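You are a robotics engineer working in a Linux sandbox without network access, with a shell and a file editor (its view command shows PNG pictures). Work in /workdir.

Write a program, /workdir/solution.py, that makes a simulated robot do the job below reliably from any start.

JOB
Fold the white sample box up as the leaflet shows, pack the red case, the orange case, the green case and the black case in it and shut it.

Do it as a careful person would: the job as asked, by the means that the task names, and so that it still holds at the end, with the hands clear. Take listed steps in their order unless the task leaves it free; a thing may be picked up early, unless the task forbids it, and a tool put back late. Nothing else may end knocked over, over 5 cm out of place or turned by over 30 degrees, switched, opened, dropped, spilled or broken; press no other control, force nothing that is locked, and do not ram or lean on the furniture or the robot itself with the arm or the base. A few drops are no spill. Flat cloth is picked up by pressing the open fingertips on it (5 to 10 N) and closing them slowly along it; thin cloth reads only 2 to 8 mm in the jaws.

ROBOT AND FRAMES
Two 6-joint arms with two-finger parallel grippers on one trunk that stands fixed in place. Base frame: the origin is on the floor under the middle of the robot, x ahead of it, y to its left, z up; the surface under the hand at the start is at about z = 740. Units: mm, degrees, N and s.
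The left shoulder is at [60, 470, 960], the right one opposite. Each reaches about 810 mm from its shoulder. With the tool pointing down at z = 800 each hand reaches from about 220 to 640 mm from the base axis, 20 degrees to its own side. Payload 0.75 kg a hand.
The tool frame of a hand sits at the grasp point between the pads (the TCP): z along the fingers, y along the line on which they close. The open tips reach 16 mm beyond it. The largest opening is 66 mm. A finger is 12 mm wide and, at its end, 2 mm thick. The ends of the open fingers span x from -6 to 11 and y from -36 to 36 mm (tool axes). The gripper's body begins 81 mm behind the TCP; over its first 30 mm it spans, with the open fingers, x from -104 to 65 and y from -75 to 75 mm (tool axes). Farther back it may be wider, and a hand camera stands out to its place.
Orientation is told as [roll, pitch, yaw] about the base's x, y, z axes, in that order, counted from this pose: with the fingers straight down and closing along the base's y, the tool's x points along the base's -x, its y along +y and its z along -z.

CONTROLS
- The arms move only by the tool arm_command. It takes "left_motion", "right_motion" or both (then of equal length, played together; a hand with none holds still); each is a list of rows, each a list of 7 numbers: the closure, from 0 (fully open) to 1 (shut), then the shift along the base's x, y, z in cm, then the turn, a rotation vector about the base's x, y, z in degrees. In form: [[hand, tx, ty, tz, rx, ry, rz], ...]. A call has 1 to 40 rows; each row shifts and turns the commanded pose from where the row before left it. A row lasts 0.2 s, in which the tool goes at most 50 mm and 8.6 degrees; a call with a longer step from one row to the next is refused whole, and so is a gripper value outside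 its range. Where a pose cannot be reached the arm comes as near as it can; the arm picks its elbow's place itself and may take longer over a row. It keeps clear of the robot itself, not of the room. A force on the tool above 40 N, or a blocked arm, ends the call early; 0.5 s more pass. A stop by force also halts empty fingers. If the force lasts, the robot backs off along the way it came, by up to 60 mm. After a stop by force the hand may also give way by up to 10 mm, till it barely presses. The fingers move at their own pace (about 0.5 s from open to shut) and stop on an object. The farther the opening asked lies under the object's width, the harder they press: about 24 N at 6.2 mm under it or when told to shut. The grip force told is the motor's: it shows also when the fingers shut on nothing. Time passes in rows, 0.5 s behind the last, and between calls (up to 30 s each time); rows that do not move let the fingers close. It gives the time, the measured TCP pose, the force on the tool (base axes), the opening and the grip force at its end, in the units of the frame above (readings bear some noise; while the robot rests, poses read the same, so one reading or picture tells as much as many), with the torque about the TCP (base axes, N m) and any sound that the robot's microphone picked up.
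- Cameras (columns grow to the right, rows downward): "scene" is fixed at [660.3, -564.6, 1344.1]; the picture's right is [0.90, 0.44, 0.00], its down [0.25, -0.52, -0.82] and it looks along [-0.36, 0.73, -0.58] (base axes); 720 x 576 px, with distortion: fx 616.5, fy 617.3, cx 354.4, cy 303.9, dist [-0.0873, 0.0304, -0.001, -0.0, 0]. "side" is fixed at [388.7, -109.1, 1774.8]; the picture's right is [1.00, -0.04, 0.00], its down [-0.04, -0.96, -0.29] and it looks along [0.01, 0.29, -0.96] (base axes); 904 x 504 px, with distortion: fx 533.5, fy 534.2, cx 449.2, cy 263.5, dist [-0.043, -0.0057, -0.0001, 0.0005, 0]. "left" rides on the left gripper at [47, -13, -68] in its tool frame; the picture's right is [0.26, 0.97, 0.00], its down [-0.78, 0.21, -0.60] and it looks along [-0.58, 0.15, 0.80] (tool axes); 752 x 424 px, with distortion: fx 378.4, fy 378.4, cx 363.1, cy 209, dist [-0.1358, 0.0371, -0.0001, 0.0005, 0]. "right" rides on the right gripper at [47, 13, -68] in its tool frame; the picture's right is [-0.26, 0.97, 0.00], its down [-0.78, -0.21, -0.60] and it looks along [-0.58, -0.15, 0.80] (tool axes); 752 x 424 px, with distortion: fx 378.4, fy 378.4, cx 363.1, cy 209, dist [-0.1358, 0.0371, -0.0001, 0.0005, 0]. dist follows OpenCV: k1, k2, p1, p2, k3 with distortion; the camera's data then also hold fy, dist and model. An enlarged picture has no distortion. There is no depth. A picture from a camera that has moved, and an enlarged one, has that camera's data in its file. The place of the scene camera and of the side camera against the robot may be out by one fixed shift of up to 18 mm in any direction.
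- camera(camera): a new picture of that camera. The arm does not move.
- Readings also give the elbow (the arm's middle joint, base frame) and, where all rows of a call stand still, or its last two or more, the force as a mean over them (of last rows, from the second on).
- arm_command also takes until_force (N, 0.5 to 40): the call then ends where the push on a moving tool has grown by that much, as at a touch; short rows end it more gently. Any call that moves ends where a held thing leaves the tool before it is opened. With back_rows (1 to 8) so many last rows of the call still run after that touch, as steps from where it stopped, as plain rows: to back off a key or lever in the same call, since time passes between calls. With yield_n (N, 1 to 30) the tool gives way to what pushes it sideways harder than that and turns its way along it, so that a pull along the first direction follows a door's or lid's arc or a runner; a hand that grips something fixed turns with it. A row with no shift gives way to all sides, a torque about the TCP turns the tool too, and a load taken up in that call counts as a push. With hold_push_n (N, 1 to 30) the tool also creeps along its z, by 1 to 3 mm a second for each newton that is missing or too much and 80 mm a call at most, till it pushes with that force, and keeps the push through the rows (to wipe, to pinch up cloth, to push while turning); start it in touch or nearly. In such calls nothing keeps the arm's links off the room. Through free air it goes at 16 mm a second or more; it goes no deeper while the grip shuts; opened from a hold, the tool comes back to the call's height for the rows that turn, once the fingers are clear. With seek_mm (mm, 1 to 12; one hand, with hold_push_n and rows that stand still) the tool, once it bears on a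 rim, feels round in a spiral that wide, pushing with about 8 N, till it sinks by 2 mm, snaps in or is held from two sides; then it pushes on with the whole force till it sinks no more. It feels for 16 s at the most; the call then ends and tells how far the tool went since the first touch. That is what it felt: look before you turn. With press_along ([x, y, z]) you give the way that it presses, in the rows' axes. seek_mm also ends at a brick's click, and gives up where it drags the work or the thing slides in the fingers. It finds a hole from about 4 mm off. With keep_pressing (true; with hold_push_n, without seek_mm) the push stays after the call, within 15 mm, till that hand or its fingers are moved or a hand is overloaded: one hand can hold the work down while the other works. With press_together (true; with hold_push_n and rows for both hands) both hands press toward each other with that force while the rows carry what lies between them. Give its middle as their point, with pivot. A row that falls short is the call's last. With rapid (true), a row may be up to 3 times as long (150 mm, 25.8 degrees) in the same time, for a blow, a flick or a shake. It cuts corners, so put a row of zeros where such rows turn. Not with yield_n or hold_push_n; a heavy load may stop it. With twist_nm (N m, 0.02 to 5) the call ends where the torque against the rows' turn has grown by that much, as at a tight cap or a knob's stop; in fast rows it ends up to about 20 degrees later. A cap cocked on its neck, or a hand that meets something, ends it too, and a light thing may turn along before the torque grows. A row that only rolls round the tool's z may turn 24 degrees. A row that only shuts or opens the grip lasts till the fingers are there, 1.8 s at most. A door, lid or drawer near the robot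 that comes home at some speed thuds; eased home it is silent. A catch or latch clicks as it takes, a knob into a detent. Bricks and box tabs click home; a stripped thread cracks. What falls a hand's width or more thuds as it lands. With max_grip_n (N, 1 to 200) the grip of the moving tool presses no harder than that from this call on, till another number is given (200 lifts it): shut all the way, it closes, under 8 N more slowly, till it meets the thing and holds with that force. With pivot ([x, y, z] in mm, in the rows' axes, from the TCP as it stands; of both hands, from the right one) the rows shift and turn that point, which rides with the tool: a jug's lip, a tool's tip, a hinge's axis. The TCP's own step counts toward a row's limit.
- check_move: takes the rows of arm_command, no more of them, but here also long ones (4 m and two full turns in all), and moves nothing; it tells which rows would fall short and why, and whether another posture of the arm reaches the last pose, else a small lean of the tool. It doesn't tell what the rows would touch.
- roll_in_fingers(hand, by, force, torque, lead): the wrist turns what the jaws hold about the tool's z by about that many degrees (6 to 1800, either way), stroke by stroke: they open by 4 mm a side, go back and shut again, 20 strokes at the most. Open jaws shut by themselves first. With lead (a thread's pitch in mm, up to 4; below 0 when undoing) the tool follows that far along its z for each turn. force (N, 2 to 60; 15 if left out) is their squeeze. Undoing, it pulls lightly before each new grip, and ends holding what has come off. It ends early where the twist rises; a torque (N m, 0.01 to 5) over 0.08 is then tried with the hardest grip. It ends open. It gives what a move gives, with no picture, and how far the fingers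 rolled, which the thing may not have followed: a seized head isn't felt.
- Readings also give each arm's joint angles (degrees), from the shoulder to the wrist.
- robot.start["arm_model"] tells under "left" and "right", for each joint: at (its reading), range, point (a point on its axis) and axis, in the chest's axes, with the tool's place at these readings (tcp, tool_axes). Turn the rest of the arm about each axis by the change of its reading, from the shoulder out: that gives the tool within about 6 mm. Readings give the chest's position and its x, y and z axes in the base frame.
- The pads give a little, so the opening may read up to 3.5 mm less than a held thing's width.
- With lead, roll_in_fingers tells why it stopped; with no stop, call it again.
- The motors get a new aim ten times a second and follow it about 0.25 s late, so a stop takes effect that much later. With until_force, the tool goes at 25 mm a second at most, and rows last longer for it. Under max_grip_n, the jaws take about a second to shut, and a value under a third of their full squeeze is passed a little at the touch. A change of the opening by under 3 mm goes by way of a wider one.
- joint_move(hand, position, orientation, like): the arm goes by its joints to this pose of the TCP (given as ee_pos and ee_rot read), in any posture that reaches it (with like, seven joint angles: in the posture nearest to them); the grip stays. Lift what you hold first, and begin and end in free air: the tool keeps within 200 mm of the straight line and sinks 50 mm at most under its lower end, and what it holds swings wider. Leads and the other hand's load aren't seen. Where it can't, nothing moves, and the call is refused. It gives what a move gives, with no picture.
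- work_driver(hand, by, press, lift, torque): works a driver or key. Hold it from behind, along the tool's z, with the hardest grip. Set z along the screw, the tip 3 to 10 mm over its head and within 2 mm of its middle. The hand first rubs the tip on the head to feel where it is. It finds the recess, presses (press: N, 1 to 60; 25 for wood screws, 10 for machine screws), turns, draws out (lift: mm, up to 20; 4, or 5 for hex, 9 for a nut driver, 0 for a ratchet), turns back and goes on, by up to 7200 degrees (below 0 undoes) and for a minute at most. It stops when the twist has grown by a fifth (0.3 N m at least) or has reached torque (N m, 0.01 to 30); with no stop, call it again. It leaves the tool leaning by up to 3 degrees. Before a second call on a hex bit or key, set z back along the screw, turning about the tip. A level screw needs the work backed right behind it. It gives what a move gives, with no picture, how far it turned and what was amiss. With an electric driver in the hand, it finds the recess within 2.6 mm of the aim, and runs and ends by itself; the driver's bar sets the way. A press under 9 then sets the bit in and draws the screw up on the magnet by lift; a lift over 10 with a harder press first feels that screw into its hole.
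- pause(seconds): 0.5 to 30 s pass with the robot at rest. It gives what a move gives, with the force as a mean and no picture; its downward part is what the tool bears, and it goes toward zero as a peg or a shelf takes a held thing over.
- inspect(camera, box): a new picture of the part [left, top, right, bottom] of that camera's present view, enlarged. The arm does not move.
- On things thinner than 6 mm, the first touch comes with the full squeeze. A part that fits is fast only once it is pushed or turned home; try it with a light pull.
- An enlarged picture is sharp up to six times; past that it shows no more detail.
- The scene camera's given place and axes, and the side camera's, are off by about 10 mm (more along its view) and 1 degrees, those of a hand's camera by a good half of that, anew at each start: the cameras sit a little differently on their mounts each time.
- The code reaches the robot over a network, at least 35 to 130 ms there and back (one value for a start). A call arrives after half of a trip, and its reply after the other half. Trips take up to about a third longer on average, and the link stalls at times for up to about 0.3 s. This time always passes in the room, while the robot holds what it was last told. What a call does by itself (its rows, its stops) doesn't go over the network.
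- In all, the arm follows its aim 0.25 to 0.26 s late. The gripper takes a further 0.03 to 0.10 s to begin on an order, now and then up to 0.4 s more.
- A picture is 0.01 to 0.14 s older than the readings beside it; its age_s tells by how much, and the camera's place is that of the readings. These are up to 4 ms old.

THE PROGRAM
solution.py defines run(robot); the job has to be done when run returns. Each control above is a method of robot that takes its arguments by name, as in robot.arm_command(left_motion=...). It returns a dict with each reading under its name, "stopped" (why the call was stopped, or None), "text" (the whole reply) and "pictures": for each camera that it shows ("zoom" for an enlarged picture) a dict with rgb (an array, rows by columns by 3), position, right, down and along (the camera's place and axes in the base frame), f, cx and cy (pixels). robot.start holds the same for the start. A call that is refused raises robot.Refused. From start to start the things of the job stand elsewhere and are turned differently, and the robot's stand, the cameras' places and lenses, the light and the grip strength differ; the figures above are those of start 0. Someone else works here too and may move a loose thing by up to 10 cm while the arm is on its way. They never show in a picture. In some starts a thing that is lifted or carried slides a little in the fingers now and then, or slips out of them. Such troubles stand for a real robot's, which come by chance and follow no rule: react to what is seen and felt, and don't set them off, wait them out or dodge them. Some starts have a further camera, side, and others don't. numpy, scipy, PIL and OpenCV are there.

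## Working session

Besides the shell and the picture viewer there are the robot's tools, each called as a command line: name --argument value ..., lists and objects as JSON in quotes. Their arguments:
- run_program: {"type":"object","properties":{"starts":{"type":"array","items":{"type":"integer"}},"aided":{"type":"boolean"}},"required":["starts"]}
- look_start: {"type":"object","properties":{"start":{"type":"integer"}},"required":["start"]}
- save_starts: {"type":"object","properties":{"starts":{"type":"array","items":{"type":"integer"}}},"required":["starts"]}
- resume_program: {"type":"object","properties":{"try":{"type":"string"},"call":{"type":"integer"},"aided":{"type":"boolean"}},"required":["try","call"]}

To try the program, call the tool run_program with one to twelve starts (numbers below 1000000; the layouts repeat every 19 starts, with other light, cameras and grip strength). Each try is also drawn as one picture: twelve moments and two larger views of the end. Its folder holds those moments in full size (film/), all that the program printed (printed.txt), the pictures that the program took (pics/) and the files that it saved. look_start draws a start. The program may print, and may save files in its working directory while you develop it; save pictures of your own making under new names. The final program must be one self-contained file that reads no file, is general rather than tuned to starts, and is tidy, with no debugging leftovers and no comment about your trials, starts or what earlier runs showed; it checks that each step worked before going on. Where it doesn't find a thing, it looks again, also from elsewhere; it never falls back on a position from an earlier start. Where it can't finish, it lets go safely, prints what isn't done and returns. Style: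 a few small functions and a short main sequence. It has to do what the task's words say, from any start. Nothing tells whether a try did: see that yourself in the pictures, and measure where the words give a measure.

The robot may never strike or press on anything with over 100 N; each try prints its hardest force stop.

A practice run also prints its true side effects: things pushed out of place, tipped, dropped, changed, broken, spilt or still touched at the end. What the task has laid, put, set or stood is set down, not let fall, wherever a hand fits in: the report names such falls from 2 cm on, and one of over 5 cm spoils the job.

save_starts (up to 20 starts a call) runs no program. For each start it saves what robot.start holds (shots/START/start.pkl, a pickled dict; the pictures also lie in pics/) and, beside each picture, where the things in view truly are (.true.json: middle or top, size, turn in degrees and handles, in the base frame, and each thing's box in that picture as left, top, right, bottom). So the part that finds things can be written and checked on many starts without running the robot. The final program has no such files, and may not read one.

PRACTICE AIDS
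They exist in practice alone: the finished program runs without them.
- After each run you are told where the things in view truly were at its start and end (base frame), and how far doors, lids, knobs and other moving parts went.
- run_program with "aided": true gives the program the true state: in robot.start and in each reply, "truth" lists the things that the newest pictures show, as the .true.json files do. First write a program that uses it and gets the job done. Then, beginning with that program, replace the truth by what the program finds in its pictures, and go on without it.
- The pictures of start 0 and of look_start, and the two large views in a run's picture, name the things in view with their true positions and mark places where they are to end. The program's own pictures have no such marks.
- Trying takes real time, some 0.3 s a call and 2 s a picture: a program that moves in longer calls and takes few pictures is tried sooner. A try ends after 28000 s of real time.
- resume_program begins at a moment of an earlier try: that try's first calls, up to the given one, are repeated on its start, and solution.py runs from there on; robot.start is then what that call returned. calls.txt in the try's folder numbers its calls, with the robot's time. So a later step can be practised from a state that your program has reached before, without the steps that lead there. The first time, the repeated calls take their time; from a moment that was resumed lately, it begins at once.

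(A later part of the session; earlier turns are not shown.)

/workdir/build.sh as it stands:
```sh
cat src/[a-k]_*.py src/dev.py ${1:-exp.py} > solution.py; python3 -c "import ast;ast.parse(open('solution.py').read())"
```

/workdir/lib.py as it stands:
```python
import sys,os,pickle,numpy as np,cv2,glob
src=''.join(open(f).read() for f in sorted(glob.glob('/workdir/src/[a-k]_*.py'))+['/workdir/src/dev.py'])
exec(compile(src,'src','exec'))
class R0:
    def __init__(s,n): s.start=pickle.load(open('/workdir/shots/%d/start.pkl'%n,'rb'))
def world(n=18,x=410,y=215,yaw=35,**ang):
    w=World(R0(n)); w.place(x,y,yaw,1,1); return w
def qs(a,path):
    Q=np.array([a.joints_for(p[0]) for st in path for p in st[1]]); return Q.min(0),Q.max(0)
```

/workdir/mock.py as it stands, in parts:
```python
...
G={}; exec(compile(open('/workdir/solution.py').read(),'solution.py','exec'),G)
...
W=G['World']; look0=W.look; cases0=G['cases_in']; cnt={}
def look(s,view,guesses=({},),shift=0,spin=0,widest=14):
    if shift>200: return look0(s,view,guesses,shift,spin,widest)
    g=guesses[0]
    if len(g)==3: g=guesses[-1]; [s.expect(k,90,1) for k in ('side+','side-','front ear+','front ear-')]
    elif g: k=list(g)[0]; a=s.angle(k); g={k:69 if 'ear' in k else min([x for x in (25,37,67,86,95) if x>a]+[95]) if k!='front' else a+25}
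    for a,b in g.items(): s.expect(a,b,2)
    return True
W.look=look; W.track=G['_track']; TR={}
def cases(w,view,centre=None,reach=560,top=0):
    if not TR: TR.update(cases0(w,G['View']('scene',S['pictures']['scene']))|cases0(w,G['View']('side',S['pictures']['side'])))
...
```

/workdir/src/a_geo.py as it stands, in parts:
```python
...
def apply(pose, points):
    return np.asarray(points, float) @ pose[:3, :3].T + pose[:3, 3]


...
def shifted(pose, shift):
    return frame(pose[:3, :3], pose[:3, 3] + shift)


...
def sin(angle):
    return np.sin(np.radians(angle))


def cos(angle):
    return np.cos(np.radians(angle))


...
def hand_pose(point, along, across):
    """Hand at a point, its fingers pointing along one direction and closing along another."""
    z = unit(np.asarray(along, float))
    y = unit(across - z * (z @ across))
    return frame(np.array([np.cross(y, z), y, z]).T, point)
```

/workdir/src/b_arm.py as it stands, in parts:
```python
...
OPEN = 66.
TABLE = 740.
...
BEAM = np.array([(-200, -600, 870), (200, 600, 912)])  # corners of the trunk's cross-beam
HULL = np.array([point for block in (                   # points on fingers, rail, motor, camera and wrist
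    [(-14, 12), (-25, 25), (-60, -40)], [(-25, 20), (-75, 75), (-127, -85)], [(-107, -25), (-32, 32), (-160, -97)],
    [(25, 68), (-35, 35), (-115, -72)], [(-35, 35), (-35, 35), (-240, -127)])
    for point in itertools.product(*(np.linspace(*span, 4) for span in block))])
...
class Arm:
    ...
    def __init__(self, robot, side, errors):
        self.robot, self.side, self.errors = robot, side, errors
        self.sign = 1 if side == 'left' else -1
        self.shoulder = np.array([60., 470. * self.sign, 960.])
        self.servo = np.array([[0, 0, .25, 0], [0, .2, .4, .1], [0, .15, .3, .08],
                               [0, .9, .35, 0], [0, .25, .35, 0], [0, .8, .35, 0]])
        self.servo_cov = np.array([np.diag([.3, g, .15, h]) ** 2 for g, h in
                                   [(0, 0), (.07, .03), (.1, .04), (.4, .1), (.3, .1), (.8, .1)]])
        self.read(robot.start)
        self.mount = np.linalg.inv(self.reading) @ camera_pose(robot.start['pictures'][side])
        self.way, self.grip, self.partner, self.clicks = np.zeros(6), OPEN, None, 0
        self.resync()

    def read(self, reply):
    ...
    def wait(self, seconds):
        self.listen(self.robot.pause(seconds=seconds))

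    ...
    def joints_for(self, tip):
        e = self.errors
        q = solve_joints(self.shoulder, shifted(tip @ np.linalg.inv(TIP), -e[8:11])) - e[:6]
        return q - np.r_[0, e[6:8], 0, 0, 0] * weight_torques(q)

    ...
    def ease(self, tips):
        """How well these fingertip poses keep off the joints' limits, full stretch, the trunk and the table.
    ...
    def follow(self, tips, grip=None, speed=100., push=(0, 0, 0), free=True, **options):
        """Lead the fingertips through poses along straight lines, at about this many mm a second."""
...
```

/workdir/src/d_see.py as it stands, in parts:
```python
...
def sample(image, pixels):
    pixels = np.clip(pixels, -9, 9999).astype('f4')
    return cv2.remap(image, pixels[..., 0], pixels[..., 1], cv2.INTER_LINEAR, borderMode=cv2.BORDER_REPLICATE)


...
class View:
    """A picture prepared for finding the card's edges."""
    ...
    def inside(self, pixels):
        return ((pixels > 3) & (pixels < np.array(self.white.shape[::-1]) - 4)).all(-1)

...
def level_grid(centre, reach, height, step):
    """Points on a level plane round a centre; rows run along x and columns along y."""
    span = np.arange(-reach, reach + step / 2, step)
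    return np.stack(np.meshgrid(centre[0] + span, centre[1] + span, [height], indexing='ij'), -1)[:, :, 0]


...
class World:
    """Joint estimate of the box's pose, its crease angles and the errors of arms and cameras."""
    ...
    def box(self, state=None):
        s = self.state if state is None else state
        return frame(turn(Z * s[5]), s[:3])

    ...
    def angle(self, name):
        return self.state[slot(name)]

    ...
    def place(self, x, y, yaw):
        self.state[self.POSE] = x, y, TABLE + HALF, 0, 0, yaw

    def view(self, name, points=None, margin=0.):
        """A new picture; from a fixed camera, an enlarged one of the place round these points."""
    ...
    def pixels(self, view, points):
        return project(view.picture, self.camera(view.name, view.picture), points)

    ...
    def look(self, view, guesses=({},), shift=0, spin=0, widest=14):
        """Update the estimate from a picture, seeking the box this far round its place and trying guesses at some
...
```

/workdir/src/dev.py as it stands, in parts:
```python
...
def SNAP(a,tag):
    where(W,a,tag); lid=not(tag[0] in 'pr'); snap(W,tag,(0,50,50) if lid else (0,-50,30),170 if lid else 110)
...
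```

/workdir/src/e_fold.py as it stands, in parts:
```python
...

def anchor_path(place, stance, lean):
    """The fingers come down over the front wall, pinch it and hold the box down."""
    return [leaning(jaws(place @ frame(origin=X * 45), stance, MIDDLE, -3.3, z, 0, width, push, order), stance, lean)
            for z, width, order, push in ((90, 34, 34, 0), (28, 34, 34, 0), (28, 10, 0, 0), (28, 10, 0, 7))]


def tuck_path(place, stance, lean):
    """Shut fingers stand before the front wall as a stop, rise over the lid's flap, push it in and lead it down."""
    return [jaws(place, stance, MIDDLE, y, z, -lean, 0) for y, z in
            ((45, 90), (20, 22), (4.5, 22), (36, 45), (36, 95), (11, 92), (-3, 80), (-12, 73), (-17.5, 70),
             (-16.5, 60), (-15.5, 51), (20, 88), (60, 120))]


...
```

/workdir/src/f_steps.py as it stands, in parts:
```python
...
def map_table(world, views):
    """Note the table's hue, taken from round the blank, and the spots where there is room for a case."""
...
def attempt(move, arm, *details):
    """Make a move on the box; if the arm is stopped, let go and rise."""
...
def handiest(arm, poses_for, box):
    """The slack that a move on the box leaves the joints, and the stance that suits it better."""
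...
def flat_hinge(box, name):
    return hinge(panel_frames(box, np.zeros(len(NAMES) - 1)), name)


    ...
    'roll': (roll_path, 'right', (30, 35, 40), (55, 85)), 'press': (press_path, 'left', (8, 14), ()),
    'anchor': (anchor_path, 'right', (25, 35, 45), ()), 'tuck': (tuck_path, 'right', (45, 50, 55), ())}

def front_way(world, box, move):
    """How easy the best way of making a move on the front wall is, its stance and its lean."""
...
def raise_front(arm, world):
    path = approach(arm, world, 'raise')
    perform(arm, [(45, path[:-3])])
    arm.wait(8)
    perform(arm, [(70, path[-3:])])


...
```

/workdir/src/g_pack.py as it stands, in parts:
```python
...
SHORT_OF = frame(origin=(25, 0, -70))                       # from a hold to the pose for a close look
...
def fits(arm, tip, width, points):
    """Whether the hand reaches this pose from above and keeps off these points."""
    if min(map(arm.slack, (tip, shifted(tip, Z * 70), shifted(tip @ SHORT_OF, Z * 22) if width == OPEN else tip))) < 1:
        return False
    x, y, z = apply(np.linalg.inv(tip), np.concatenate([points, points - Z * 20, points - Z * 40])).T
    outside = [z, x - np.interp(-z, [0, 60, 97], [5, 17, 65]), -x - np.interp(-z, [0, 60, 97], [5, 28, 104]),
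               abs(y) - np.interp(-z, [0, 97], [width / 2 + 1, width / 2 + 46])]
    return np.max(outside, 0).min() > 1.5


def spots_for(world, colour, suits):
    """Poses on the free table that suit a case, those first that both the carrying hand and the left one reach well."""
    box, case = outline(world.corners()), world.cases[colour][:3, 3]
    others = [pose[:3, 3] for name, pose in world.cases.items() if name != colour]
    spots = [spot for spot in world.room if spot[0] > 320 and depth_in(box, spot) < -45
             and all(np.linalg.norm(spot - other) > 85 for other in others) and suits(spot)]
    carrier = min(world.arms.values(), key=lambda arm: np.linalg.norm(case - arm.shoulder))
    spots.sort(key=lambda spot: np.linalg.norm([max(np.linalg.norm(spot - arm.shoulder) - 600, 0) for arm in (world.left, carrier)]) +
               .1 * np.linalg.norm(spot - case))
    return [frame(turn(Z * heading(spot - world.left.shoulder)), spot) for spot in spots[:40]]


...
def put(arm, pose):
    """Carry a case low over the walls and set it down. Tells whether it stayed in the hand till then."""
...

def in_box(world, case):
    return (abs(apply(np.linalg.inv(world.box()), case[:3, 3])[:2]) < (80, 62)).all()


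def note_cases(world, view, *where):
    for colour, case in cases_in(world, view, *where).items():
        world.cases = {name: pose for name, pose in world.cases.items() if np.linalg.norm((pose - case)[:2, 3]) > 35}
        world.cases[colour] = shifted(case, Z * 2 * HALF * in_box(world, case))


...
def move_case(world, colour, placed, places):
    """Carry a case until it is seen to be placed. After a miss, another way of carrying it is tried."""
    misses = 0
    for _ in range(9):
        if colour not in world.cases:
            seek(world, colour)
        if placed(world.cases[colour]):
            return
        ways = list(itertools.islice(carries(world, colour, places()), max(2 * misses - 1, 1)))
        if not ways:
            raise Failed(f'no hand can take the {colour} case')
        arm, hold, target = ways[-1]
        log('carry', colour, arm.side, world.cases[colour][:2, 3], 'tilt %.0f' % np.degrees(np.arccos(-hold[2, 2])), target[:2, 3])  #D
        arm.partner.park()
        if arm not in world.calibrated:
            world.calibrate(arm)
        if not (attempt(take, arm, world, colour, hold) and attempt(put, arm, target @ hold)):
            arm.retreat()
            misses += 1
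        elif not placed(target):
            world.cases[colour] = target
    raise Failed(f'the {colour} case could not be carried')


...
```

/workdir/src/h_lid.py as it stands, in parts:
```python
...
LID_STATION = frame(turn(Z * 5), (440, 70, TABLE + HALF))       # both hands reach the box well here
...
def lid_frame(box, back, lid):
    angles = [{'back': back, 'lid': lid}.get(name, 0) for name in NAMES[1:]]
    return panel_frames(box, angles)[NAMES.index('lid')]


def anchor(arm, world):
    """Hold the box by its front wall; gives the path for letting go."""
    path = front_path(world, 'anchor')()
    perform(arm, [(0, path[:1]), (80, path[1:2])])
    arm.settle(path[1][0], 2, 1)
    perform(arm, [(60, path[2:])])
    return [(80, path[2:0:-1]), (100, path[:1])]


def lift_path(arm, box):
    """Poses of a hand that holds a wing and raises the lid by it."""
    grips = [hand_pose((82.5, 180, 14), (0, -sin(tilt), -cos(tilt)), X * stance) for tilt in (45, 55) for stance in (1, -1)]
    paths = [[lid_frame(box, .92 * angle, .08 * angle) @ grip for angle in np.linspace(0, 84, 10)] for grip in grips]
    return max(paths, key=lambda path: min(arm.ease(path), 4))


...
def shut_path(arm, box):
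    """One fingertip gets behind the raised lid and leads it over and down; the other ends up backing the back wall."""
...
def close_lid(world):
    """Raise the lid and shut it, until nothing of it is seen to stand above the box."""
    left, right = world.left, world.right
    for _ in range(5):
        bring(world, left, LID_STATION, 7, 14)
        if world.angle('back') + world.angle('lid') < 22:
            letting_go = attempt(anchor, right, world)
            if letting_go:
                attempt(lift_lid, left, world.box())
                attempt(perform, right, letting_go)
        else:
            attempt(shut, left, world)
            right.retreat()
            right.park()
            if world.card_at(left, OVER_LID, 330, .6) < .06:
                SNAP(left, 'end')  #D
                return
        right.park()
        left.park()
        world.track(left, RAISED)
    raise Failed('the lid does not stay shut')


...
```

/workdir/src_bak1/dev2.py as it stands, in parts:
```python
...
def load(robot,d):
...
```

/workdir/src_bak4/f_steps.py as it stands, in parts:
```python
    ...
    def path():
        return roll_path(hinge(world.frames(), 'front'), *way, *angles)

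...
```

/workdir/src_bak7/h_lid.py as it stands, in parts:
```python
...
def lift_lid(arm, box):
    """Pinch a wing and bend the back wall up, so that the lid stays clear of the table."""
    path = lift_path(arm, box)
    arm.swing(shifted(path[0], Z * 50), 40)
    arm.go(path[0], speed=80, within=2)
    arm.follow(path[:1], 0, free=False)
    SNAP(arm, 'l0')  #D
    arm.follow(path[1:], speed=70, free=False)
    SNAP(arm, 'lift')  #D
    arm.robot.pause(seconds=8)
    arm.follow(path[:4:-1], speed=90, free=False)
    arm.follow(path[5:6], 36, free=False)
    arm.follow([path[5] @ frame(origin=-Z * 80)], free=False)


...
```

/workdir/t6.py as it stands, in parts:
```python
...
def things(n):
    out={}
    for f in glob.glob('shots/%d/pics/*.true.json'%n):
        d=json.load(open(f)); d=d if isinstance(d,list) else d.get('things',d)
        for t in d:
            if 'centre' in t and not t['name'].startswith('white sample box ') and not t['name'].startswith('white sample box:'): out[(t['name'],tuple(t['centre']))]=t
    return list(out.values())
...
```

```bash
cd /workdir && python3 - <<'E'
def sub(f,a,b):
    s=open(f).read(); assert s.count(a)==1,(f,a,s.count(a)); open(f,'w').write(s.replace(a,b))
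f='src/g_pack.py'
sub(f,"def in_box(",'''def deliver(arm, pose):
    """Set the held case down at a pose, or back where it was if the arm is stopped twice. Tells whether it got there."""
    for goal in (pose, pose, arm.tip):
        with contextlib.suppress(Failed):
            return put(arm, goal) and goal is pose


def in_box(''')
sub(f,"attempt(put, arm, target @ hold)","deliver(arm, target @ hold)")
s=open('mock.py').read()
i=s.index("    g=guesses[0]"); j=s.index("    for a,b in g.items()")
s=s[:i]+'''    g=guesses[0]
    if view.name!='left' or s.fresh:
        if 'front' in g: g=dict(front=52,rim=20,inner=0) if s.angle('front')<38 else dict(front=89,rim=80,inner=99)
        elif 'back' in g: g=dict(back=38,lid=0)
        elif g: k=list(g)[0]; a=s.angle(k); g={k:(69 if a<60 else 85) if 'ear' in k else min([x for x in (25,37,67,86,95) if x>a]+[95])}
    else: g={}
'''+s[j:]
s=s.replace("W.look=look;","W.fresh=False; card0=W.card_at; W.card_at=lambda s,a,p,*k:card0(s,a,p,*k)*0+(len(p)<30 and s.angle('front')<80); ph=G['press_home']; G['press_home']=lambda a,w:(ph(a,w),setattr(a,'clicks',1)); G['STRIP']=lambda *a:0; G['RECORD']=lambda *a:0\nW.look=look;")
open('mock.py','w').write(s)
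E
sh build.sh; (G='ERR|FAIL|END|carry|bring|station|LOCK|press|anchor|tuck|fold w|fold f' python3 mock.py 12 > /tmp/m12 2>&1 & G='ERR|FAIL|END|carry|bring|station|LOCK' python3 mock.py 13 >/tmp/m13 2>&1; wait); cat /tmp/m12 /tmp/m13 | cut -c1-250
```

```text
Not done: could not lock the front wall (the front wall does not lock), so the later steps are left undone too.
[18 35s] station [380. 240.] {'red': array([379.6, -23.1]), 'orange': array([533.5,   3.2]), 'green': array([547.5, 109.2]), 'black': array([438.7,  55.1])} [42.4 33.1 24. ] 555
[181 434s] station [340. 200.] 45.0
[181 434s] carry green left [547.5 109.2] tilt 10 [590. 300.]
[198 462s] carry black right [438.7  55.1] tilt 20 [470. -60.]
[225 495s] bring [-34.2 -40.4   0.    0.    0.  -38.8]
[454 884s] STEP FAILED the front wall does not lock
[461 889s] station [340. 160.] 45.0
[461 889s] bring [  0. -40.   0.   0.   0.   0.]
[702 1281s] STEP FAILED the front wall does not lock
[709 1287s] station [340. 160.] 45.0
[941 1670s] STEP FAILED the front wall does not lock
[946 1676s] END
Not done: could not lock the front wall (the front wall does not lock), so the later steps are left undone too.
[16 19s] station [390. 220.] {'red': array([ 297. , -225.5]), 'orange': array([ 432.7, -368. ]), 'green': array([ 514.2, -235.9]), 'black': array([ 421.7, -257.3])} [43.7 33.5 22.5] 611
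[16 19s] bring [-38.8 150.9   0.    0.    0.    0. ]
[121 284s] bring [ 0.  0.  0.  0.  0. 12.]
[196 447s] station [400.  40.] 25.000000000000004
[196 447s] bring [  10. -180.    0.    0.    0.   16.]
[437 841s] STEP FAILED the front wall does not lock
[444 847s] station [400.  40.] 25.000000000000004
[676 1218s] STEP FAILED the front wall does not lock
[683 1224s] station [400.  40.] 25.000000000000004
[915 1595s] STEP FAILED the front wall does not lock
[920 1601s] END
```

```bash
cd /workdir && sed -i 's/if spot\[0\] > 320 and depth_in(box, spot) < -45/if spot[0] > 320 and abs(spot[1]) < 170 and depth_in(box, spot) < -45/' src/g_pack.py && sh build.sh; sed -n '/\] station/,$p' /tmp/mock13/log.txt | sed -n '/station \[400/,$p' | head -20 | cut -c1-200
```

```text
[196 447s] station [400.  40.] 25.000000000000004
[196 447s] bring [  10. -180.    0.    0.    0.   16.]
[216 474s] calibrated 5 [ 0.   0.   0.   0.   0.   0.   0.   0.   0.   0.   0.   6.3  5.8 -1.7  0.2  0.1 -0.4]
[217 479s] pin 4.0 -1 15 [ 0. 25.]
[220 484s] pin tip [ 12.9  -7.1 -16.2] err [ -3.1  13.2 -20.4] f [ 1.  0. -0.] w 12.999999999999998 10.0
[220 484s] raise 2.5 -1 30 [ 0. 25.]
[223 487s] CHEAT ['side-', 'front ear-', 'back ear-', 'rim', 'side+'] T(433 68 741 y-3 t0) 
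[234 516s] pz tip [-26.4 -19.7 177.2] err [ 0.2 -0.2  0.9] f [ 1.  0. -0.] w 66 10.0
[234 516s] pin 4.0 -1 15 [52. 72.]
[237 522s] pin tip [ 12.7  20.2 -14.5] err [ -3.3  12.6 -18.6] f [ 1.  0. -0.] w 12.999999999999998 10.0
[237 522s] roll 2.5 -1 30 [52. 72.]
[240 524s] CHEAT ['side-', 'front ear-', 'front', 'rim', 'side+'] T(433 68 741 y-3 t0) 
[243 537s] pr tip [-40.7 -67.9   4.9] err [-2.7 -1.9 -4.6] f [-0.  0. -1.] w 3.0 10.0
[246 540s] ps tip [-48.3 -72.7  -0.5] err [-10.3  -6.7 -17. ] f [-0.  0. -1.] w 9.500000000000002 10.0
[249 544s] ps tip [-48.3 -72.7  -0.5] err [-10.3  -6.7 -17. ] f [-0.  0. -1.] w 9.500000000000002 10.0
[252 547s] ps tip [-48.3 -72.7  -0.5] err [-10.3  -6.7 -17. ] f [-0.  0. -1.] w 9.500000000000002 10.0
[263 562s] pz tip [-26.4 -19.5 176.3] err [ 0.1 -0.1  0. ] f [ 1.  0. -0.] w 66 10.0
[263 562s] pin 4.0 -1 15 [52. 72.]
[266 568s] pin tip [ 12.7  20.2 -14.5] err [ -3.3  12.6 -18.6] f [ 1.  0. -0.] w 12.999999999999998 10.0
[266 568s] roll 2.5 -1 30 [52. 72.]
```

```bash
cd /workdir && sed -i "s/W.fresh=False;/W.fresh=False; G['CHEAT']=lambda w:0;/" mock.py && (G='ERR|FAIL|END|carry|bring|station|LOCK|press|anchor|tuck|fold w|fold f' python3 mock.py 12 > /tmp/m12 2>&1 & G='ERR|FAIL|END|carry|bring|station|LOCK' python3 mock.py 13 >/tmp/m13 2>&1; wait); cat /tmp/m12 /tmp/m13 | cut -c1-170
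cat > t15.py <<'E'
from lib import *
w=World(R0(18)); L,R=w.left,w.right
for dx,dy,da in ((0,0,0),(14,0,7),(-14,0,-7),(0,14,7),(0,-14,-7),(0,14,-7)):
    w.place(440+dx,70+dy,5+da); b=w.box()
    lp=lift_path(L,b); sp=shut_path(L,b)
    print(dx,dy,da,'lift %.1f shut %.1f'%(L.ease(lp),L.ease([p[0] for p in sp])),{m:np.array(front_way(w,b,m)) for m in('anchor','tuck')},[ (n,round(handiest(L,functools.partial(rolling,n),b)[0],1)) for n in('wing+','wing-','flap')])
print([round(L.ease([p[0]]),1) for p in sp], L.joints_for(sp[0][0]),L.joints_for(sp[-1][0]), sp[0][0][:3,0])
E
python3 t15.py
```

```text
The box is folded, packed and shut.
[18 35s] station [380. 240.] {'red': array([379.6, -23.1]), 'orange': array([533.5,   3.2]), 'green': array([547.5, 109.2]), 'black': array([438.7,  55.1])} [42.4 33.1 24
[181 434s] station [340. 200.] 45.0
[181 434s] carry green left [547.5 109.2] tilt 10 [590. 160.]
[196 449s] carry black right [438.7  55.1] tilt 20 [470. -60.]
[223 483s] bring [-34.2 -40.4   0.    0.    0.  -38.8]
[278 578s] press 4.0 -1 8 [ 89.4 268.4]
[284 584s] LOCKED 1 True
[284 584s] carry red left [379.6 -23.1] tilt 5 [332.9 159. ]
[300 604s] carry orange left [533.5   3.2] tilt 25 [381.  207.1]
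[315 620s] carry green left [590. 160.] tilt 10 [293.3 198.6]
[330 635s] carry black right [470. -60.] tilt 0 [370.   0.]
[342 652s] carry black left [370.   0.] tilt 0 [341.4 246.7]
[358 672s] bring [ 100. -130.    0.    0.    0.  -40.]
[367 680s] fold wing+ 0 1
[376 696s] fold wing+ 25 1
[386 713s] fold wing+ 37 1
[396 733s] fold wing+ 67 1
[405 757s] fold wing- 0 -1
[414 773s] fold wing- 25 -1
[424 790s] fold wing- 37 -1
[434 808s] fold wing- 67 -1
[443 833s] fold flap 0 1
[452 850s] fold flap 25 1
[462 867s] fold flap 37 1
[472 883s] anchor 4.0 1 25 [ 89.4 268.4]
[478 898s] FAIL the left arm cannot reach that far
[486 913s] tuck 2.5 -1 45 [ 89.4 268.4]
[500 940s] tucked tip [ 0.2 43.9 42.2] err [ 0.2 -0.1  0.2] f [-1.  0.  0.] w 63.0 10.0
[514 970s] END
The box is folded, packed and shut.
[16 19s] station [390. 220.] {'red': array([ 297. , -225.5]), 'orange': array([ 432.7, -368. ]), 'green': array([ 514.2, -235.9]), 'black': array([ 421.7, -257.3])} [43.7
[16 19s] bring [-38.8 150.9   0.    0.    0.    0. ]
[121 284s] bring [ 0.  0.  0.  0.  0. 12.]
[196 447s] station [400.  40.] 25.000000000000004
[196 447s] bring [  10. -180.    0.    0.    0.   16.]
[269 566s] LOCKED 1 True
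[269 566s] carry red right [ 297.  -225.5] tilt 0 [ 330. -120.]
[281 582s] carry red left [ 330. -120.] tilt 20 [379.3   3.9]
[297 600s] carry orange right [ 432.7 -368. ] tilt 0 [ 330. -120.]
[309 617s] carry orange left [ 330. -120.] tilt 20 [441.   32.6]
[325 635s] carry green right [ 514.2 -235.9] tilt 0 [ 330. -120.]
[337 651s] carry green left [ 330. -120.] tilt 20 [355.7  54.6]
[353 670s] carry black right [ 421.7 -257.3] tilt 0 [ 330. -120.]
[365 686s] carry black left [ 330. -120.] tilt 20 [417.3  83.4]
[381 705s] bring [ 40.  30.   0.   0.   0. -20.]
[501 931s] FAIL the left arm cannot reach that far
[537 1002s] END
0 0 0 lift -10.0 shut 9.7 {'anchor': array([ 4.,  1., 25.]), 'tuck': array([ 2.5, -1. , 45. ])} [('wing+', np.float64(4.9)), ('wing-', np.float64(5.0)), ('flap', np.float64(5.0))]
14 0 7 lift -10.8 shut 9.7 {'anchor': array([ 4.,  1., 25.]), 'tuck': array([ 2.5, -1. , 45. ])} [('wing+', np.float64(4.9)), ('wing-', np.float64(5.0)), ('flap', np.float64(5.0))]
-14 0 -7 lift -10.0 shut 9.7 {'anchor': array([ 2.9,  1. , 35. ]), 'tuck': array([ 2.5, -1. , 45. ])} [('wing+', np.float64(4.9)), ('wing-', np.float64(4.9)), ('flap', np.float64(5.0))]
0 14 7 lift -10.0 shut 9.7 {'anchor': array([ 4.,  1., 25.]), 'tuck': array([ 2.5, -1. , 45. ])} [('wing+', np.float64(4.9)), ('wing-', np.float64(5.0)), ('flap', np.float64(5.0))]
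0 -14 -7 lift -12.9 shut 9.7 {'anchor': array([ 4.,  1., 25.]), 'tuck': array([ 2.6,  1. , 50. ])} [('wing+', np.float64(4.9)), ('wing-', np.float64(4.9)), ('flap', np.float64(5.0))]
0 14 -7 lift -10.0 shut 9.7 {'anchor': array([ 4.,  1., 25.]), 'tuck': array([ 2.5, -1. , 45. ])} [('wing+', np.float64(4.9)), ('wing-', np.float64(4.9)), ('flap', np.float64(5.0))]
[np.float64(35.0), np.float64(9.7), np.float64(10.2), np.float64(10.0), np.float64(37.5), np.float64(40.6), np.float64(38.2), np.float64(35.5), np.float64(33.9), np.float64(32.4), np.float64(30.7), np.float64(30.3), np.float64(29.5), np.float64(26.9)] [ 13.4  31.  106.  -53.   72.1  46.2] [-33.7  37.6  91.  -29.3  42.8 -11.4] [-1.  0.  0.]
```

```bash
cd /workdir && for f in $(grep -l "snap lift" runs/*/log.txt); do echo $f; grep "snap anchor\|snap l0\|snap lift\|snap there\|snap stop\|snap o2\|snap end\|snap up" $f | sed 's/  */ /g; s/[fb]e[+-]=[-0-9]* //g; s/s[+-]=[-0-9]* //g' | cut -c1-120; done; grep -h -i "case" runs/070_start51/printed.txt | head -3; python3 -c "
import json;d=json.load(open('shots/0/pics/000_scene.true.json'))['things'];print([t for t in d if t['name'] in('case','white sample box')][:2])"
```

```text
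runs/066_start40/log.txt
[539 940s] snap anchor T(485 27 741 y18 t0) be-=61
[545 952s] snap lift T(484 27 742 y18 t0) w-=89
[550 961s] snap there T(484 27 742 y18 t0) w+=90 flap=100
[553 965s] snap o2 T(484 27 742 y18 t0) w+=90
[580 988s] snap up T(484 27 742 y18 t0) be-=61
[583 992s] snap end T(484 27 742 y18 t0) w+=90 w-=89 flap=100
runs/066_start44/log.txt
[644 1150s] snap anchor T(496 20 741 y29 t0) w+=86 w-=81 flap=95
[650 1161s] snap lift T(493 25 752 y29 t8) F=8 bk=23 lid=22 w-=90 flap=95
[655 1169s] snap there T(493 23 741 y30 t0) lid=4 w+=86 flap=95
[658 1173s] snap o2 T(510 -13 741 y30 t0) lid=5 w+=86 w-=81 flap=96
[685 1197s] snap up T(510 -13 741 y30 t0) bk=4
[688 1201s] snap end T(510 -13 741 y30 t0) bk=4 lid=5 w+=86 w-=81 flap=96
runs/066_start56/log.txt
[479 858s] snap anchor T(494 17 741 y25 t0) w+=87 w-=90 flap=99
[485 869s] snap lift T(499 11 741 y26 t0) w-=82
[490 878s] snap there T(499 11 741 y26 t0) w+=87 flap=99
[493 881s] snap o2 T(499 11 741 y26 t0) w+=87 flap=99
[520 904s] snap up T(499 11 741 y26 t0) be-=65
[523 908s] snap end T(499 11 741 y26 t0) w+=87 w-=82 flap=99
runs/069_start42/log.txt
[522 1017s] snap anchor T(406 167 741 y15 t0) w+=90 w-=88 flap=94
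[527 1024s] snap l0 T(407 164 741 y13 t0) w+=90 flap=94
[530 1030s] snap lift T(410 160 741 y11 t0) F=1 lid=29 w+=87 flap=94
[537 1049s] snap there T(407 161 741 y13 t0) F=1 bk=25 flap=94
[540 1053s] snap o2 T(406 161 741 y13 t0) F=1 lid=17 w+=89 w-=88 flap=94
[567 1087s] snap up T(401 30 741 y5 t0) bk=64 lid=22 w+=89 w-=78 flap=94
[570 1090s] snap end T(401 30 741 y5 t0) bk=34 lid=14 w+=89 w-=78 flap=94
runs/070_start51/log.txt
[700 1357s] snap anchor T(397 160 741 y10 t0) F=90 rim=79 in=102 w-=85
[705 1364s] snap l0 T(398 160 742 y10 t0) F=90 rim=79 in=102 w+=90 flap=96
[708 1371s] snap lift T(398 159 742 y9 t0) F=90 rim=79 in=101 lid=13 w+=89 flap=96
[719 1397s] snap stop T(397 161 741 y9 t0) F=89 rim=79 in=100 w+=87 flap=96
[722 1401s] snap there T(397 162 741 y9 t0) F=89 rim=79 in=100 flap=96
[725 1405s] snap o2 T(397 162 741 y9 t0) F=89 rim=79 in=100 lid=2 w+=87 w-=85 flap=96
[752 1436s] snap up T(391 156 741 y8 t0) F=89 rim=81 in=98 lid=55 w+=87 w-=85 flap=96
[755 1440s] snap end T(391 156 741 y8 t0) rim=81 bk=45 lid=52 w+=87 w-=85 flap=96
[{'name': 'white sample box', 'centre': [357.0, 299.0, 741.0], 'size': [173.0, 138.0, 3.0], 'yaw': 34.0, 'tilt': 0, 'foot_top_z': [740.0, 743.0], 'box': [354, 270, 468, 321]}, {'name': 'case', 'centre': [430.0, -50.0, 748.0], 'size': [46.0, 46.0, 17.0], 'yaw': 120.0, 'tilt': 0, 'foot_top_z': [740.0, 757.0], 'box': [346, 419, 383, 455]}]
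```

```bash
cd /workdir && python3 - <<'E'
def sub(f,a,b):
    s=open(f).read(); assert s.count(a)==1,(f,a,s.count(a)); open(f,'w').write(s.replace(a,b))
def between(f,a,b,new):
    s=open(f).read(); i=s.index(a); j=s.index(b,i) if b else len(s); open(f,'w').write(s[:i]+new+s[j:])
f='src/h_lid.py'
between(f,"def anchor(","def lift_path","")
sub(f,"""    grips = [hand_pose((82.5, 180, 14), (0, -sin(tilt), -cos(tilt)), X * stance) for tilt in (45, 55) for stance in (1, -1)]
    paths = [[lid_frame(box, .92 * angle, .08 * angle) @ grip for angle in np.linspace(0, 84, 10)] for grip in grips]
""","""    grips = [hand_pose((82.5 * wing, 180, 14), (0, -sin(45), -cos(45)), X * stance) for wing in (1, -1) for stance in (1, -1)]
    paths = [[lid_frame(box, .7 * angle, .3 * angle) @ grip for angle in np.linspace(0, 94, 10)] for grip in grips]
""")
between(f,"            letting_go = attempt(anchor","        else:\n            attempt(shut","            attempt(lift_lid, left, world.box())\n")
sub(f,"""    arm.wait(8)
    arm.follow(path[:4:-1]""","""    SNAP(arm, 'lift')  #D
    arm.wait(8)
    arm.follow(path[:4:-1]""")
between('src/e_fold.py',"def anchor_path(","def tuck_path","")
sub('src/f_steps.py',"""    'anchor': (anchor_path, 'right', (25, 35, 45), ()), 'tuck'""","    'tuck'")
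sub('src/g_pack.py',"""    if min(map(arm.slack, (tip, shifted(tip, Z * 70), shifted(tip @ SHORT_OF, Z * 22) if width == OPEN else tip))) < 1:
""","""    way = [tip, shifted(tip, Z * 70), shifted(tip @ SHORT_OF, Z * 22) if width == OPEN else tip]
    if min(map(arm.slack, way)) < 1 or np.linalg.norm(apply(tip, HULL)[:, 0].clip(BEAM[1, 0] + 10) - apply(tip, HULL)[:, 0]):
""")
sub('src/g_pack.py',"np.linalg.norm(apply(tip, HULL)[:, 0].clip(BEAM[1, 0] + 10) - apply(tip, HULL)[:, 0])","apply(tip, HULL)[:, 0].min() < BEAM[1, 0]")
E
sed -i "s/for m in('anchor','tuck')/for m in('tuck',)/" t15.py; cat >> t15.py <<'E'
print(np.array([L.joints_for(p) for p in lp])[[0,4,9]], apply(np.linalg.inv(b),lp[0][:3,3]))
for lean in(45,50,55):
  for st in(1,-1): print(lean,st,[round(R.ease([p[0]]),1) for p in tuck_path(flat_hinge(LID_STATION,'front'),st,lean)])
E
python3 t15.py | cut -c1-250 | sed 's/np.float64//g'
```

```text
0 0 0 lift -1.3 shut 9.7 {'tuck': array([ 2.5, -1. , 45. ])} [('wing+', (4.9)), ('wing-', (5.0)), ('flap', (5.0))]
14 0 7 lift -15.8 shut 9.7 {'tuck': array([ 2.5, -1. , 45. ])} [('wing+', (4.9)), ('wing-', (5.0)), ('flap', (5.0))]
-14 0 -7 lift 5.2 shut 9.7 {'tuck': array([ 2.5, -1. , 45. ])} [('wing+', (4.9)), ('wing-', (4.9)), ('flap', (5.0))]
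0 14 7 lift -4.1 shut 9.7 {'tuck': array([ 2.5, -1. , 45. ])} [('wing+', (4.9)), ('wing-', (5.0)), ('flap', (5.0))]
0 -14 -7 lift 1.2 shut 9.7 {'tuck': array([ 2.6,  1. , 50. ])} [('wing+', (4.9)), ('wing-', (4.9)), ('flap', (5.0))]
0 14 -7 lift 5.2 shut 9.7 {'tuck': array([ 2.5, -1. , 45. ])} [('wing+', (4.9)), ('wing-', (4.9)), ('flap', (5.0))]
[(35.0), (9.7), (10.2), (10.0), (37.5), (40.6), (38.2), (35.5), (33.9), (32.4), (30.7), (30.3), (29.5), (26.9)
[[ -9.6  30.2 128.2 -76.   46.3 149.5]
 [-36.7  17.7 112.4  -3.6  48.2  57.6]
 [-58.5  54.6  54.3  26.8 112.5  34.4]] [-82.5 180.   14. ]
45 1 [(-3.2), (2.3), (-0.5), (1.8), (-5.3), (-8.9), (-9.6), (-10.3), (-10.9), (-9.4), (-8.1), (-6.9), (-5.5)]
45 -1 [(25.7), (11.3), (11.3), (19.8), (25.5), (23.0), (20.4), (18.7), (17.8), (16.8), (15.9), (23.4), (28.6)]
50 1 [(5.2), (6.3), (6.3), (10.6), (3.2), (-0.0), (-0.5), (-1.0), (-1.6), (-0.0), (1.4), (1.9), (2.5)]
50 -1 [(25.2), (6.3), (6.3), (17.8), (25.0), (22.7), (20.1), (18.4), (17.6), (16.5), (15.5), (23.0), (29.6)]
55 1 [(13.1), (1.4), (1.4), (12.9), (11.2), (8.4), (8.2), (7.8), (7.4), (8.9), (10.3), (10.2), (10.1)]
55 -1 [(24.2), (1.4), (1.4), (12.9), (24.2), (21.9), (19.4), (17.7), (16.9), (15.8), (14.7), (22.2), (28.7)]
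```

```bash
cd /workdir && cat > t16.py <<'E'
from lib import *
w=World(R0(18)); L,R=w.left,w.right
for d in ((0,0,0),(14,0,7),(-14,0,-7),(14,-14,7)):
  w.place(440+d[0],70+d[1],5+d[2]); b=w.box()
  for tilt,top,sp in ((45,94,.7),(55,94,.7),(55,90,.7),(60,94,.7),(55,94,.55)):
    out=[]
    for st in (1,-1):
      g=hand_pose((-82.5,180,14),(0,-sin(tilt),-cos(tilt)),X*st); P=[lid_frame(b,sp*a,(1-sp)*a)@g for a in np.linspace(0,top,10)]
      out.append(np.array([L.ease([p]) for p in P])[[0,2,4,7,8,9]].round())
    print(d,tilt,top,sp,*out,L.joints_for(P[-1]).round())
E
python3 t16.py
```

```text
(0, 0, 0) 45 94 0.7 [ 5. 16. 18. 21. 12. -2.] [ 0. 16. 18. 16. 12. -1.] [ -59.   62.   40.   23.  122. -149.]
(0, 0, 0) 55 94 0.7 [-3. 15. 17. 21. 18.  8.] [-12.  15.  17.  18.  16.   8.] [ -57.   52.   54.   18.  109. -152.]
(0, 0, 0) 55 90 0.7 [-3. 15. 17. 20. 21. 12.] [-12.  15.  17.  19.  16.  12.] [ -56.   47.   61.   16.  103. -152.]
(0, 0, 0) 60 94 0.7 [-8. 15. 17. 21. 21. 11.] [-18.  15.  17.  20.  17.  11.] [ -57.   48.   60.   16.  103. -152.]
(0, 0, 0) 55 94 0.55 [-3. 15. 17. 20. 20. 10.] [-12.  15.  17.  18.  16.  10.] [ -57.   50.   58.   18.  107. -152.]
(14, 0, 7) 45 94 0.7 [  5.  12.  16.  18.   7. -16.] [  0.  11.  16.  11.   7. -16.] [ -57.   75.   12.   24.  137. -148.]
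(14, 0, 7) 55 94 0.7 [-4. 11. 15. 22. 14.  3.] [-12.  10.  15.  12.  11.   3.] [ -56.   58.   41.   15.  116. -155.]
(14, 0, 7) 55 90 0.7 [-4. 10. 15. 22. 17.  7.] [-12.  10.  14.  13.  11.   7.] [ -55.   52.   52.   14.  109. -156.]
(14, 0, 7) 60 94 0.7 [-8. 10. 14. 22. 17.  6.] [-18.  10.  14.  14.  11.   6.] [ -55.   53.   50.   13.  109. -156.]
(14, 0, 7) 55 94 0.55 [-4. 10. 15. 22. 15.  5.] [-12.  10.  15.  12.  11.   5.] [ -55.   56.   47.   15.  113. -156.]
(-14, 0, -7) 45 94 0.7 [ 5. 20. 19. 18. 17.  6.] [ 0. 20. 19. 18. 17.  7.] [ -60.   55.   53.   26.  114. -147.]
(-14, 0, -7) 55 94 0.7 [-3. 20. 20. 19. 18. 13.] [-12.  20.  20.  19.  18.  13.] [ -59.   47.   63.   21.  103. -148.]
(-14, 0, -7) 55 90 0.7 [-3. 20. 20. 19. 18. 16.] [-12.  20.  20.  19.  18.  16.] [ -58.   43.   69.   19.   98. -148.]
(-14, 0, -7) 60 94 0.7 [-8. 20. 20. 19. 18. 16.] [-18.  20.  20.  19.  18.  16.] [ -58.   43.   68.   18.   98. -148.]
(-14, 0, -7) 55 94 0.55 [-3. 20. 20. 19. 18. 15.] [-12.  20.  20.  19.  18.  15.] [ -58.   46.   67.   21.  101. -148.]
(14, -14, 7) 45 94 0.7 [  5.  12.  16.  15.   4. -16.] [  0.  11.  16.  11.   4. -16.] [ -58.   75.   12.   23.  137. -149.]
(14, -14, 7) 55 94 0.7 [-4. 11. 15. 22. 11. -2.] [-12.  10.  15.  12.  11.  -1.] [ -57.   63.   31.   16.  122. -155.]
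(14, -14, 7) 55 90 0.7 [-4. 10. 15. 22. 15.  4.] [-12.  10.  14.  12.  11.   4.] [ -56.   56.   45.   13.  112. -156.]
(14, -14, 7) 60 94 0.7 [-8. 10. 14. 22. 14.  3.] [-18.  10.  14.  13.  11.   3.] [ -56.   57.   42.   13.  113. -156.]
(14, -14, 7) 55 94 0.55 [-4. 10. 15. 22. 13.  2.] [-12.  10.  15.  12.  11.   2.] [ -56.   60.   39.   15.  117. -156.]
```

```bash
cd /workdir && sed -i 's/(0, -sin(45), -cos(45)), X \* stance) for wing/(0, -sin(48), -cos(48)), X * stance) for wing/; s/\.7 \* angle, \.3 \* angle) @ grip for angle in np.linspace(0, 94, 10)/.6 * angle, .4 * angle) @ grip for angle in np.linspace(0, 88, 10)/' src/h_lid.py && python3 t15.py | head -6 | cut -c1-40; sh build.sh; for p in "0 5" "8 9" "16 17"; do for n in $p; do G='ERR|FAIL|END|carry|station \[.*\] [0-9]' python3 mock.py $n > /tmp/m$n 2>&1 & done; wait; done; for n in 0 5 8 9 16 17; do echo == $n; sed 's/^\[[0-9]* [0-9]*s\] //; s/  */ /g' /tmp/m$n | cut -c1-100 | tr '\n' '|'; echo; done
```

```text
0 0 0 lift 2.6 shut 9.7 {'tuck': array([
14 0 7 lift 2.6 shut 9.7 {'tuck': array(
-14 0 -7 lift 2.6 shut 9.7 {'tuck': arra
0 14 7 lift -0.4 shut 9.7 {'tuck': array
0 -14 -7 lift 2.6 shut 9.7 {'tuck': arra
0 14 -7 lift 2.6 shut 9.7 {'tuck': array
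== 0
The box is folded, packed and shut.|station [380. 240.] {'red': array([426. , -49.2]), 'orange': array([612.6, 80.3]), 'green': array([ |station [400. 180.] 35.0|carry red left [426. -49.2] tilt 15 [385.9 140.8]|carry orange left [612.6 80.3] tilt 35 [450. 40.]|carry orange left [450. 40.] tilt 0 [441.6 179.8]|carry green right [ 484.5 -156.5] tilt 0 [370. -60.]|carry green left [370. -60.] tilt 10 [353.8 186.7]|carry black left [345. 24.2] tilt 0 [409.5 225.7]|END|
== 5
The box is folded, packed and shut.|station [380. 240.] {'red': array([465. , 42.9]), 'orange': array([562.1, -9.4]), 'green': array([ 5|station [340. 200.] 45.0|carry red right [465. 42.9] tilt 20 [470. 0.]|carry red left [470. 0.] tilt 15 [332.9 159. ]|carry orange right [562.1 -9.4] tilt 50 [450. 0.]|carry orange left [450. 0.] tilt 10 [381. 207.1]|carry green right [ 599.7 -217.2] tilt 5 [350. -80.]|carry green left [350. -80.] tilt 15 [293.3 198.6]|carry black left [364. 4.4] tilt 0 [341.4 246.7]|END|
== 8
Not done: could not raise the wall side+ (no hand can take the black case), so the later steps are l|station [380. 230.] {'red': array([454.7, -37. ]), 'orange': array([ 556.6, -108.9]), 'green': array|STEP FAILED no hand can take the black case|STEP FAILED no hand can take the black case|STEP FAILED no hand can take the black case|END|
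== 9
The box is folded, packed and shut.|station [380. 230.] {'red': array([605.9, 73.8]), 'orange': array([474.9, 28.4]), 'green': array([37|station [340. 200.] 45.0|carry red left [605.9 73.8] tilt 30 [510. 140.]|carry red left [510. 140.] tilt 0 [332.9 159. ]|carry orange left [474.9 28.4] tilt 10 [381. 207.1]|carry green left [374. -0.1] tilt 0 [293.3 198.6]|carry black left [585.7 215.5] tilt 0 [341.4 246.7]|END|
== 16
The box is folded, packed and shut.|station [400. 240.] {'red': array([620. , 73.7]), 'orange': array([ 512.2, -126.5]), 'green': array(|station [380. 180.] 45.0|carry black right [374.6 41.9] tilt 5 [450. -40.]|carry red left [620. 73.7] tilt 35 [530. 160.]|carry red left [530. 160.] tilt 0 [372.9 139. ]|carry orange right [ 512.2 -126.5] tilt 0 [370. 0.]|carry orange left [370. 0.] tilt 0 [421. 187.1]|carry green right [597.4 -50.3] tilt 35 [370. 0.]|carry green left [370. 0.] tilt 0 [333.3 178.6]|carry black left [450. -40.] tilt 20 [381.4 226.7]|END|
== 17
The box is folded, packed and shut.|station [390. 220.] {'green': array([ 329.6, -225.2]), 'red': array([ 583.8, -192.7]), 'orange': arr|station [380. 40.] 45.0|carry red right [ 583.8 -192.7] tilt 5 [ 330. -100.]|carry red left [ 330. -100.] tilt 15 [372.9 -1. ]|carry orange right [ 445.2 -230.1] tilt 0 [ 330. -100.]|carry orange left [ 330. -100.] tilt 15 [421. 47.1]|carry green right [ 329.6 -225.2] tilt 0 [ 330. -100.]|carry green left [ 330. -100.] tilt 15 [510. 120.]|carry green left [510. 120.] tilt 0 [333.3 38.6]|carry black right [ 531.8 -307.9] tilt 0 [ 330. -100.]|carry black left [ 330. -100.] tilt 15 [381.4 86.7]|END|
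```

```bash
cd /workdir && cat > t17.py <<'E'
from t6 import *
ims=[]
for n in range(19):
    w=World(R0(n)); T=things(n); b=[t for t in T if t['name']=='white sample box'][0]
    w.place(*b['centre'][:2],b['yaw']); grid=level_grid((450,100),400,TABLE,3.); views=[View(name,w.robot.start['pictures'][name]) for name in w.misses]
    for v in views: w.look(v,shift=40,spin=6); note_cases(w,v)
    map_table(w,views); v=views[0]; px=w.pixels(v,grid); im=(sample(v.picture['rgb'],px)*v.inside(px)[...,None])[::-1,::-1,::-1].astype('u1').copy()
    for p in w.room: cv2.circle(im,(int((500-p[1])/3),int((850-p[0])/3)),1,(255,0,0),-1)
    cv2.putText(im,str(n),(5,20),0,.7,(0,0,255),2); ims.append(cv2.resize(im,None,fx=1.2,fy=1.2))
ims.append(ims[0]*0)
cv2.imwrite('v/m.png',np.vstack([np.hstack(ims[i:i+5]) for i in range(0,20,5)]))
E
python3 t17.py
```

```text
(no output)
```

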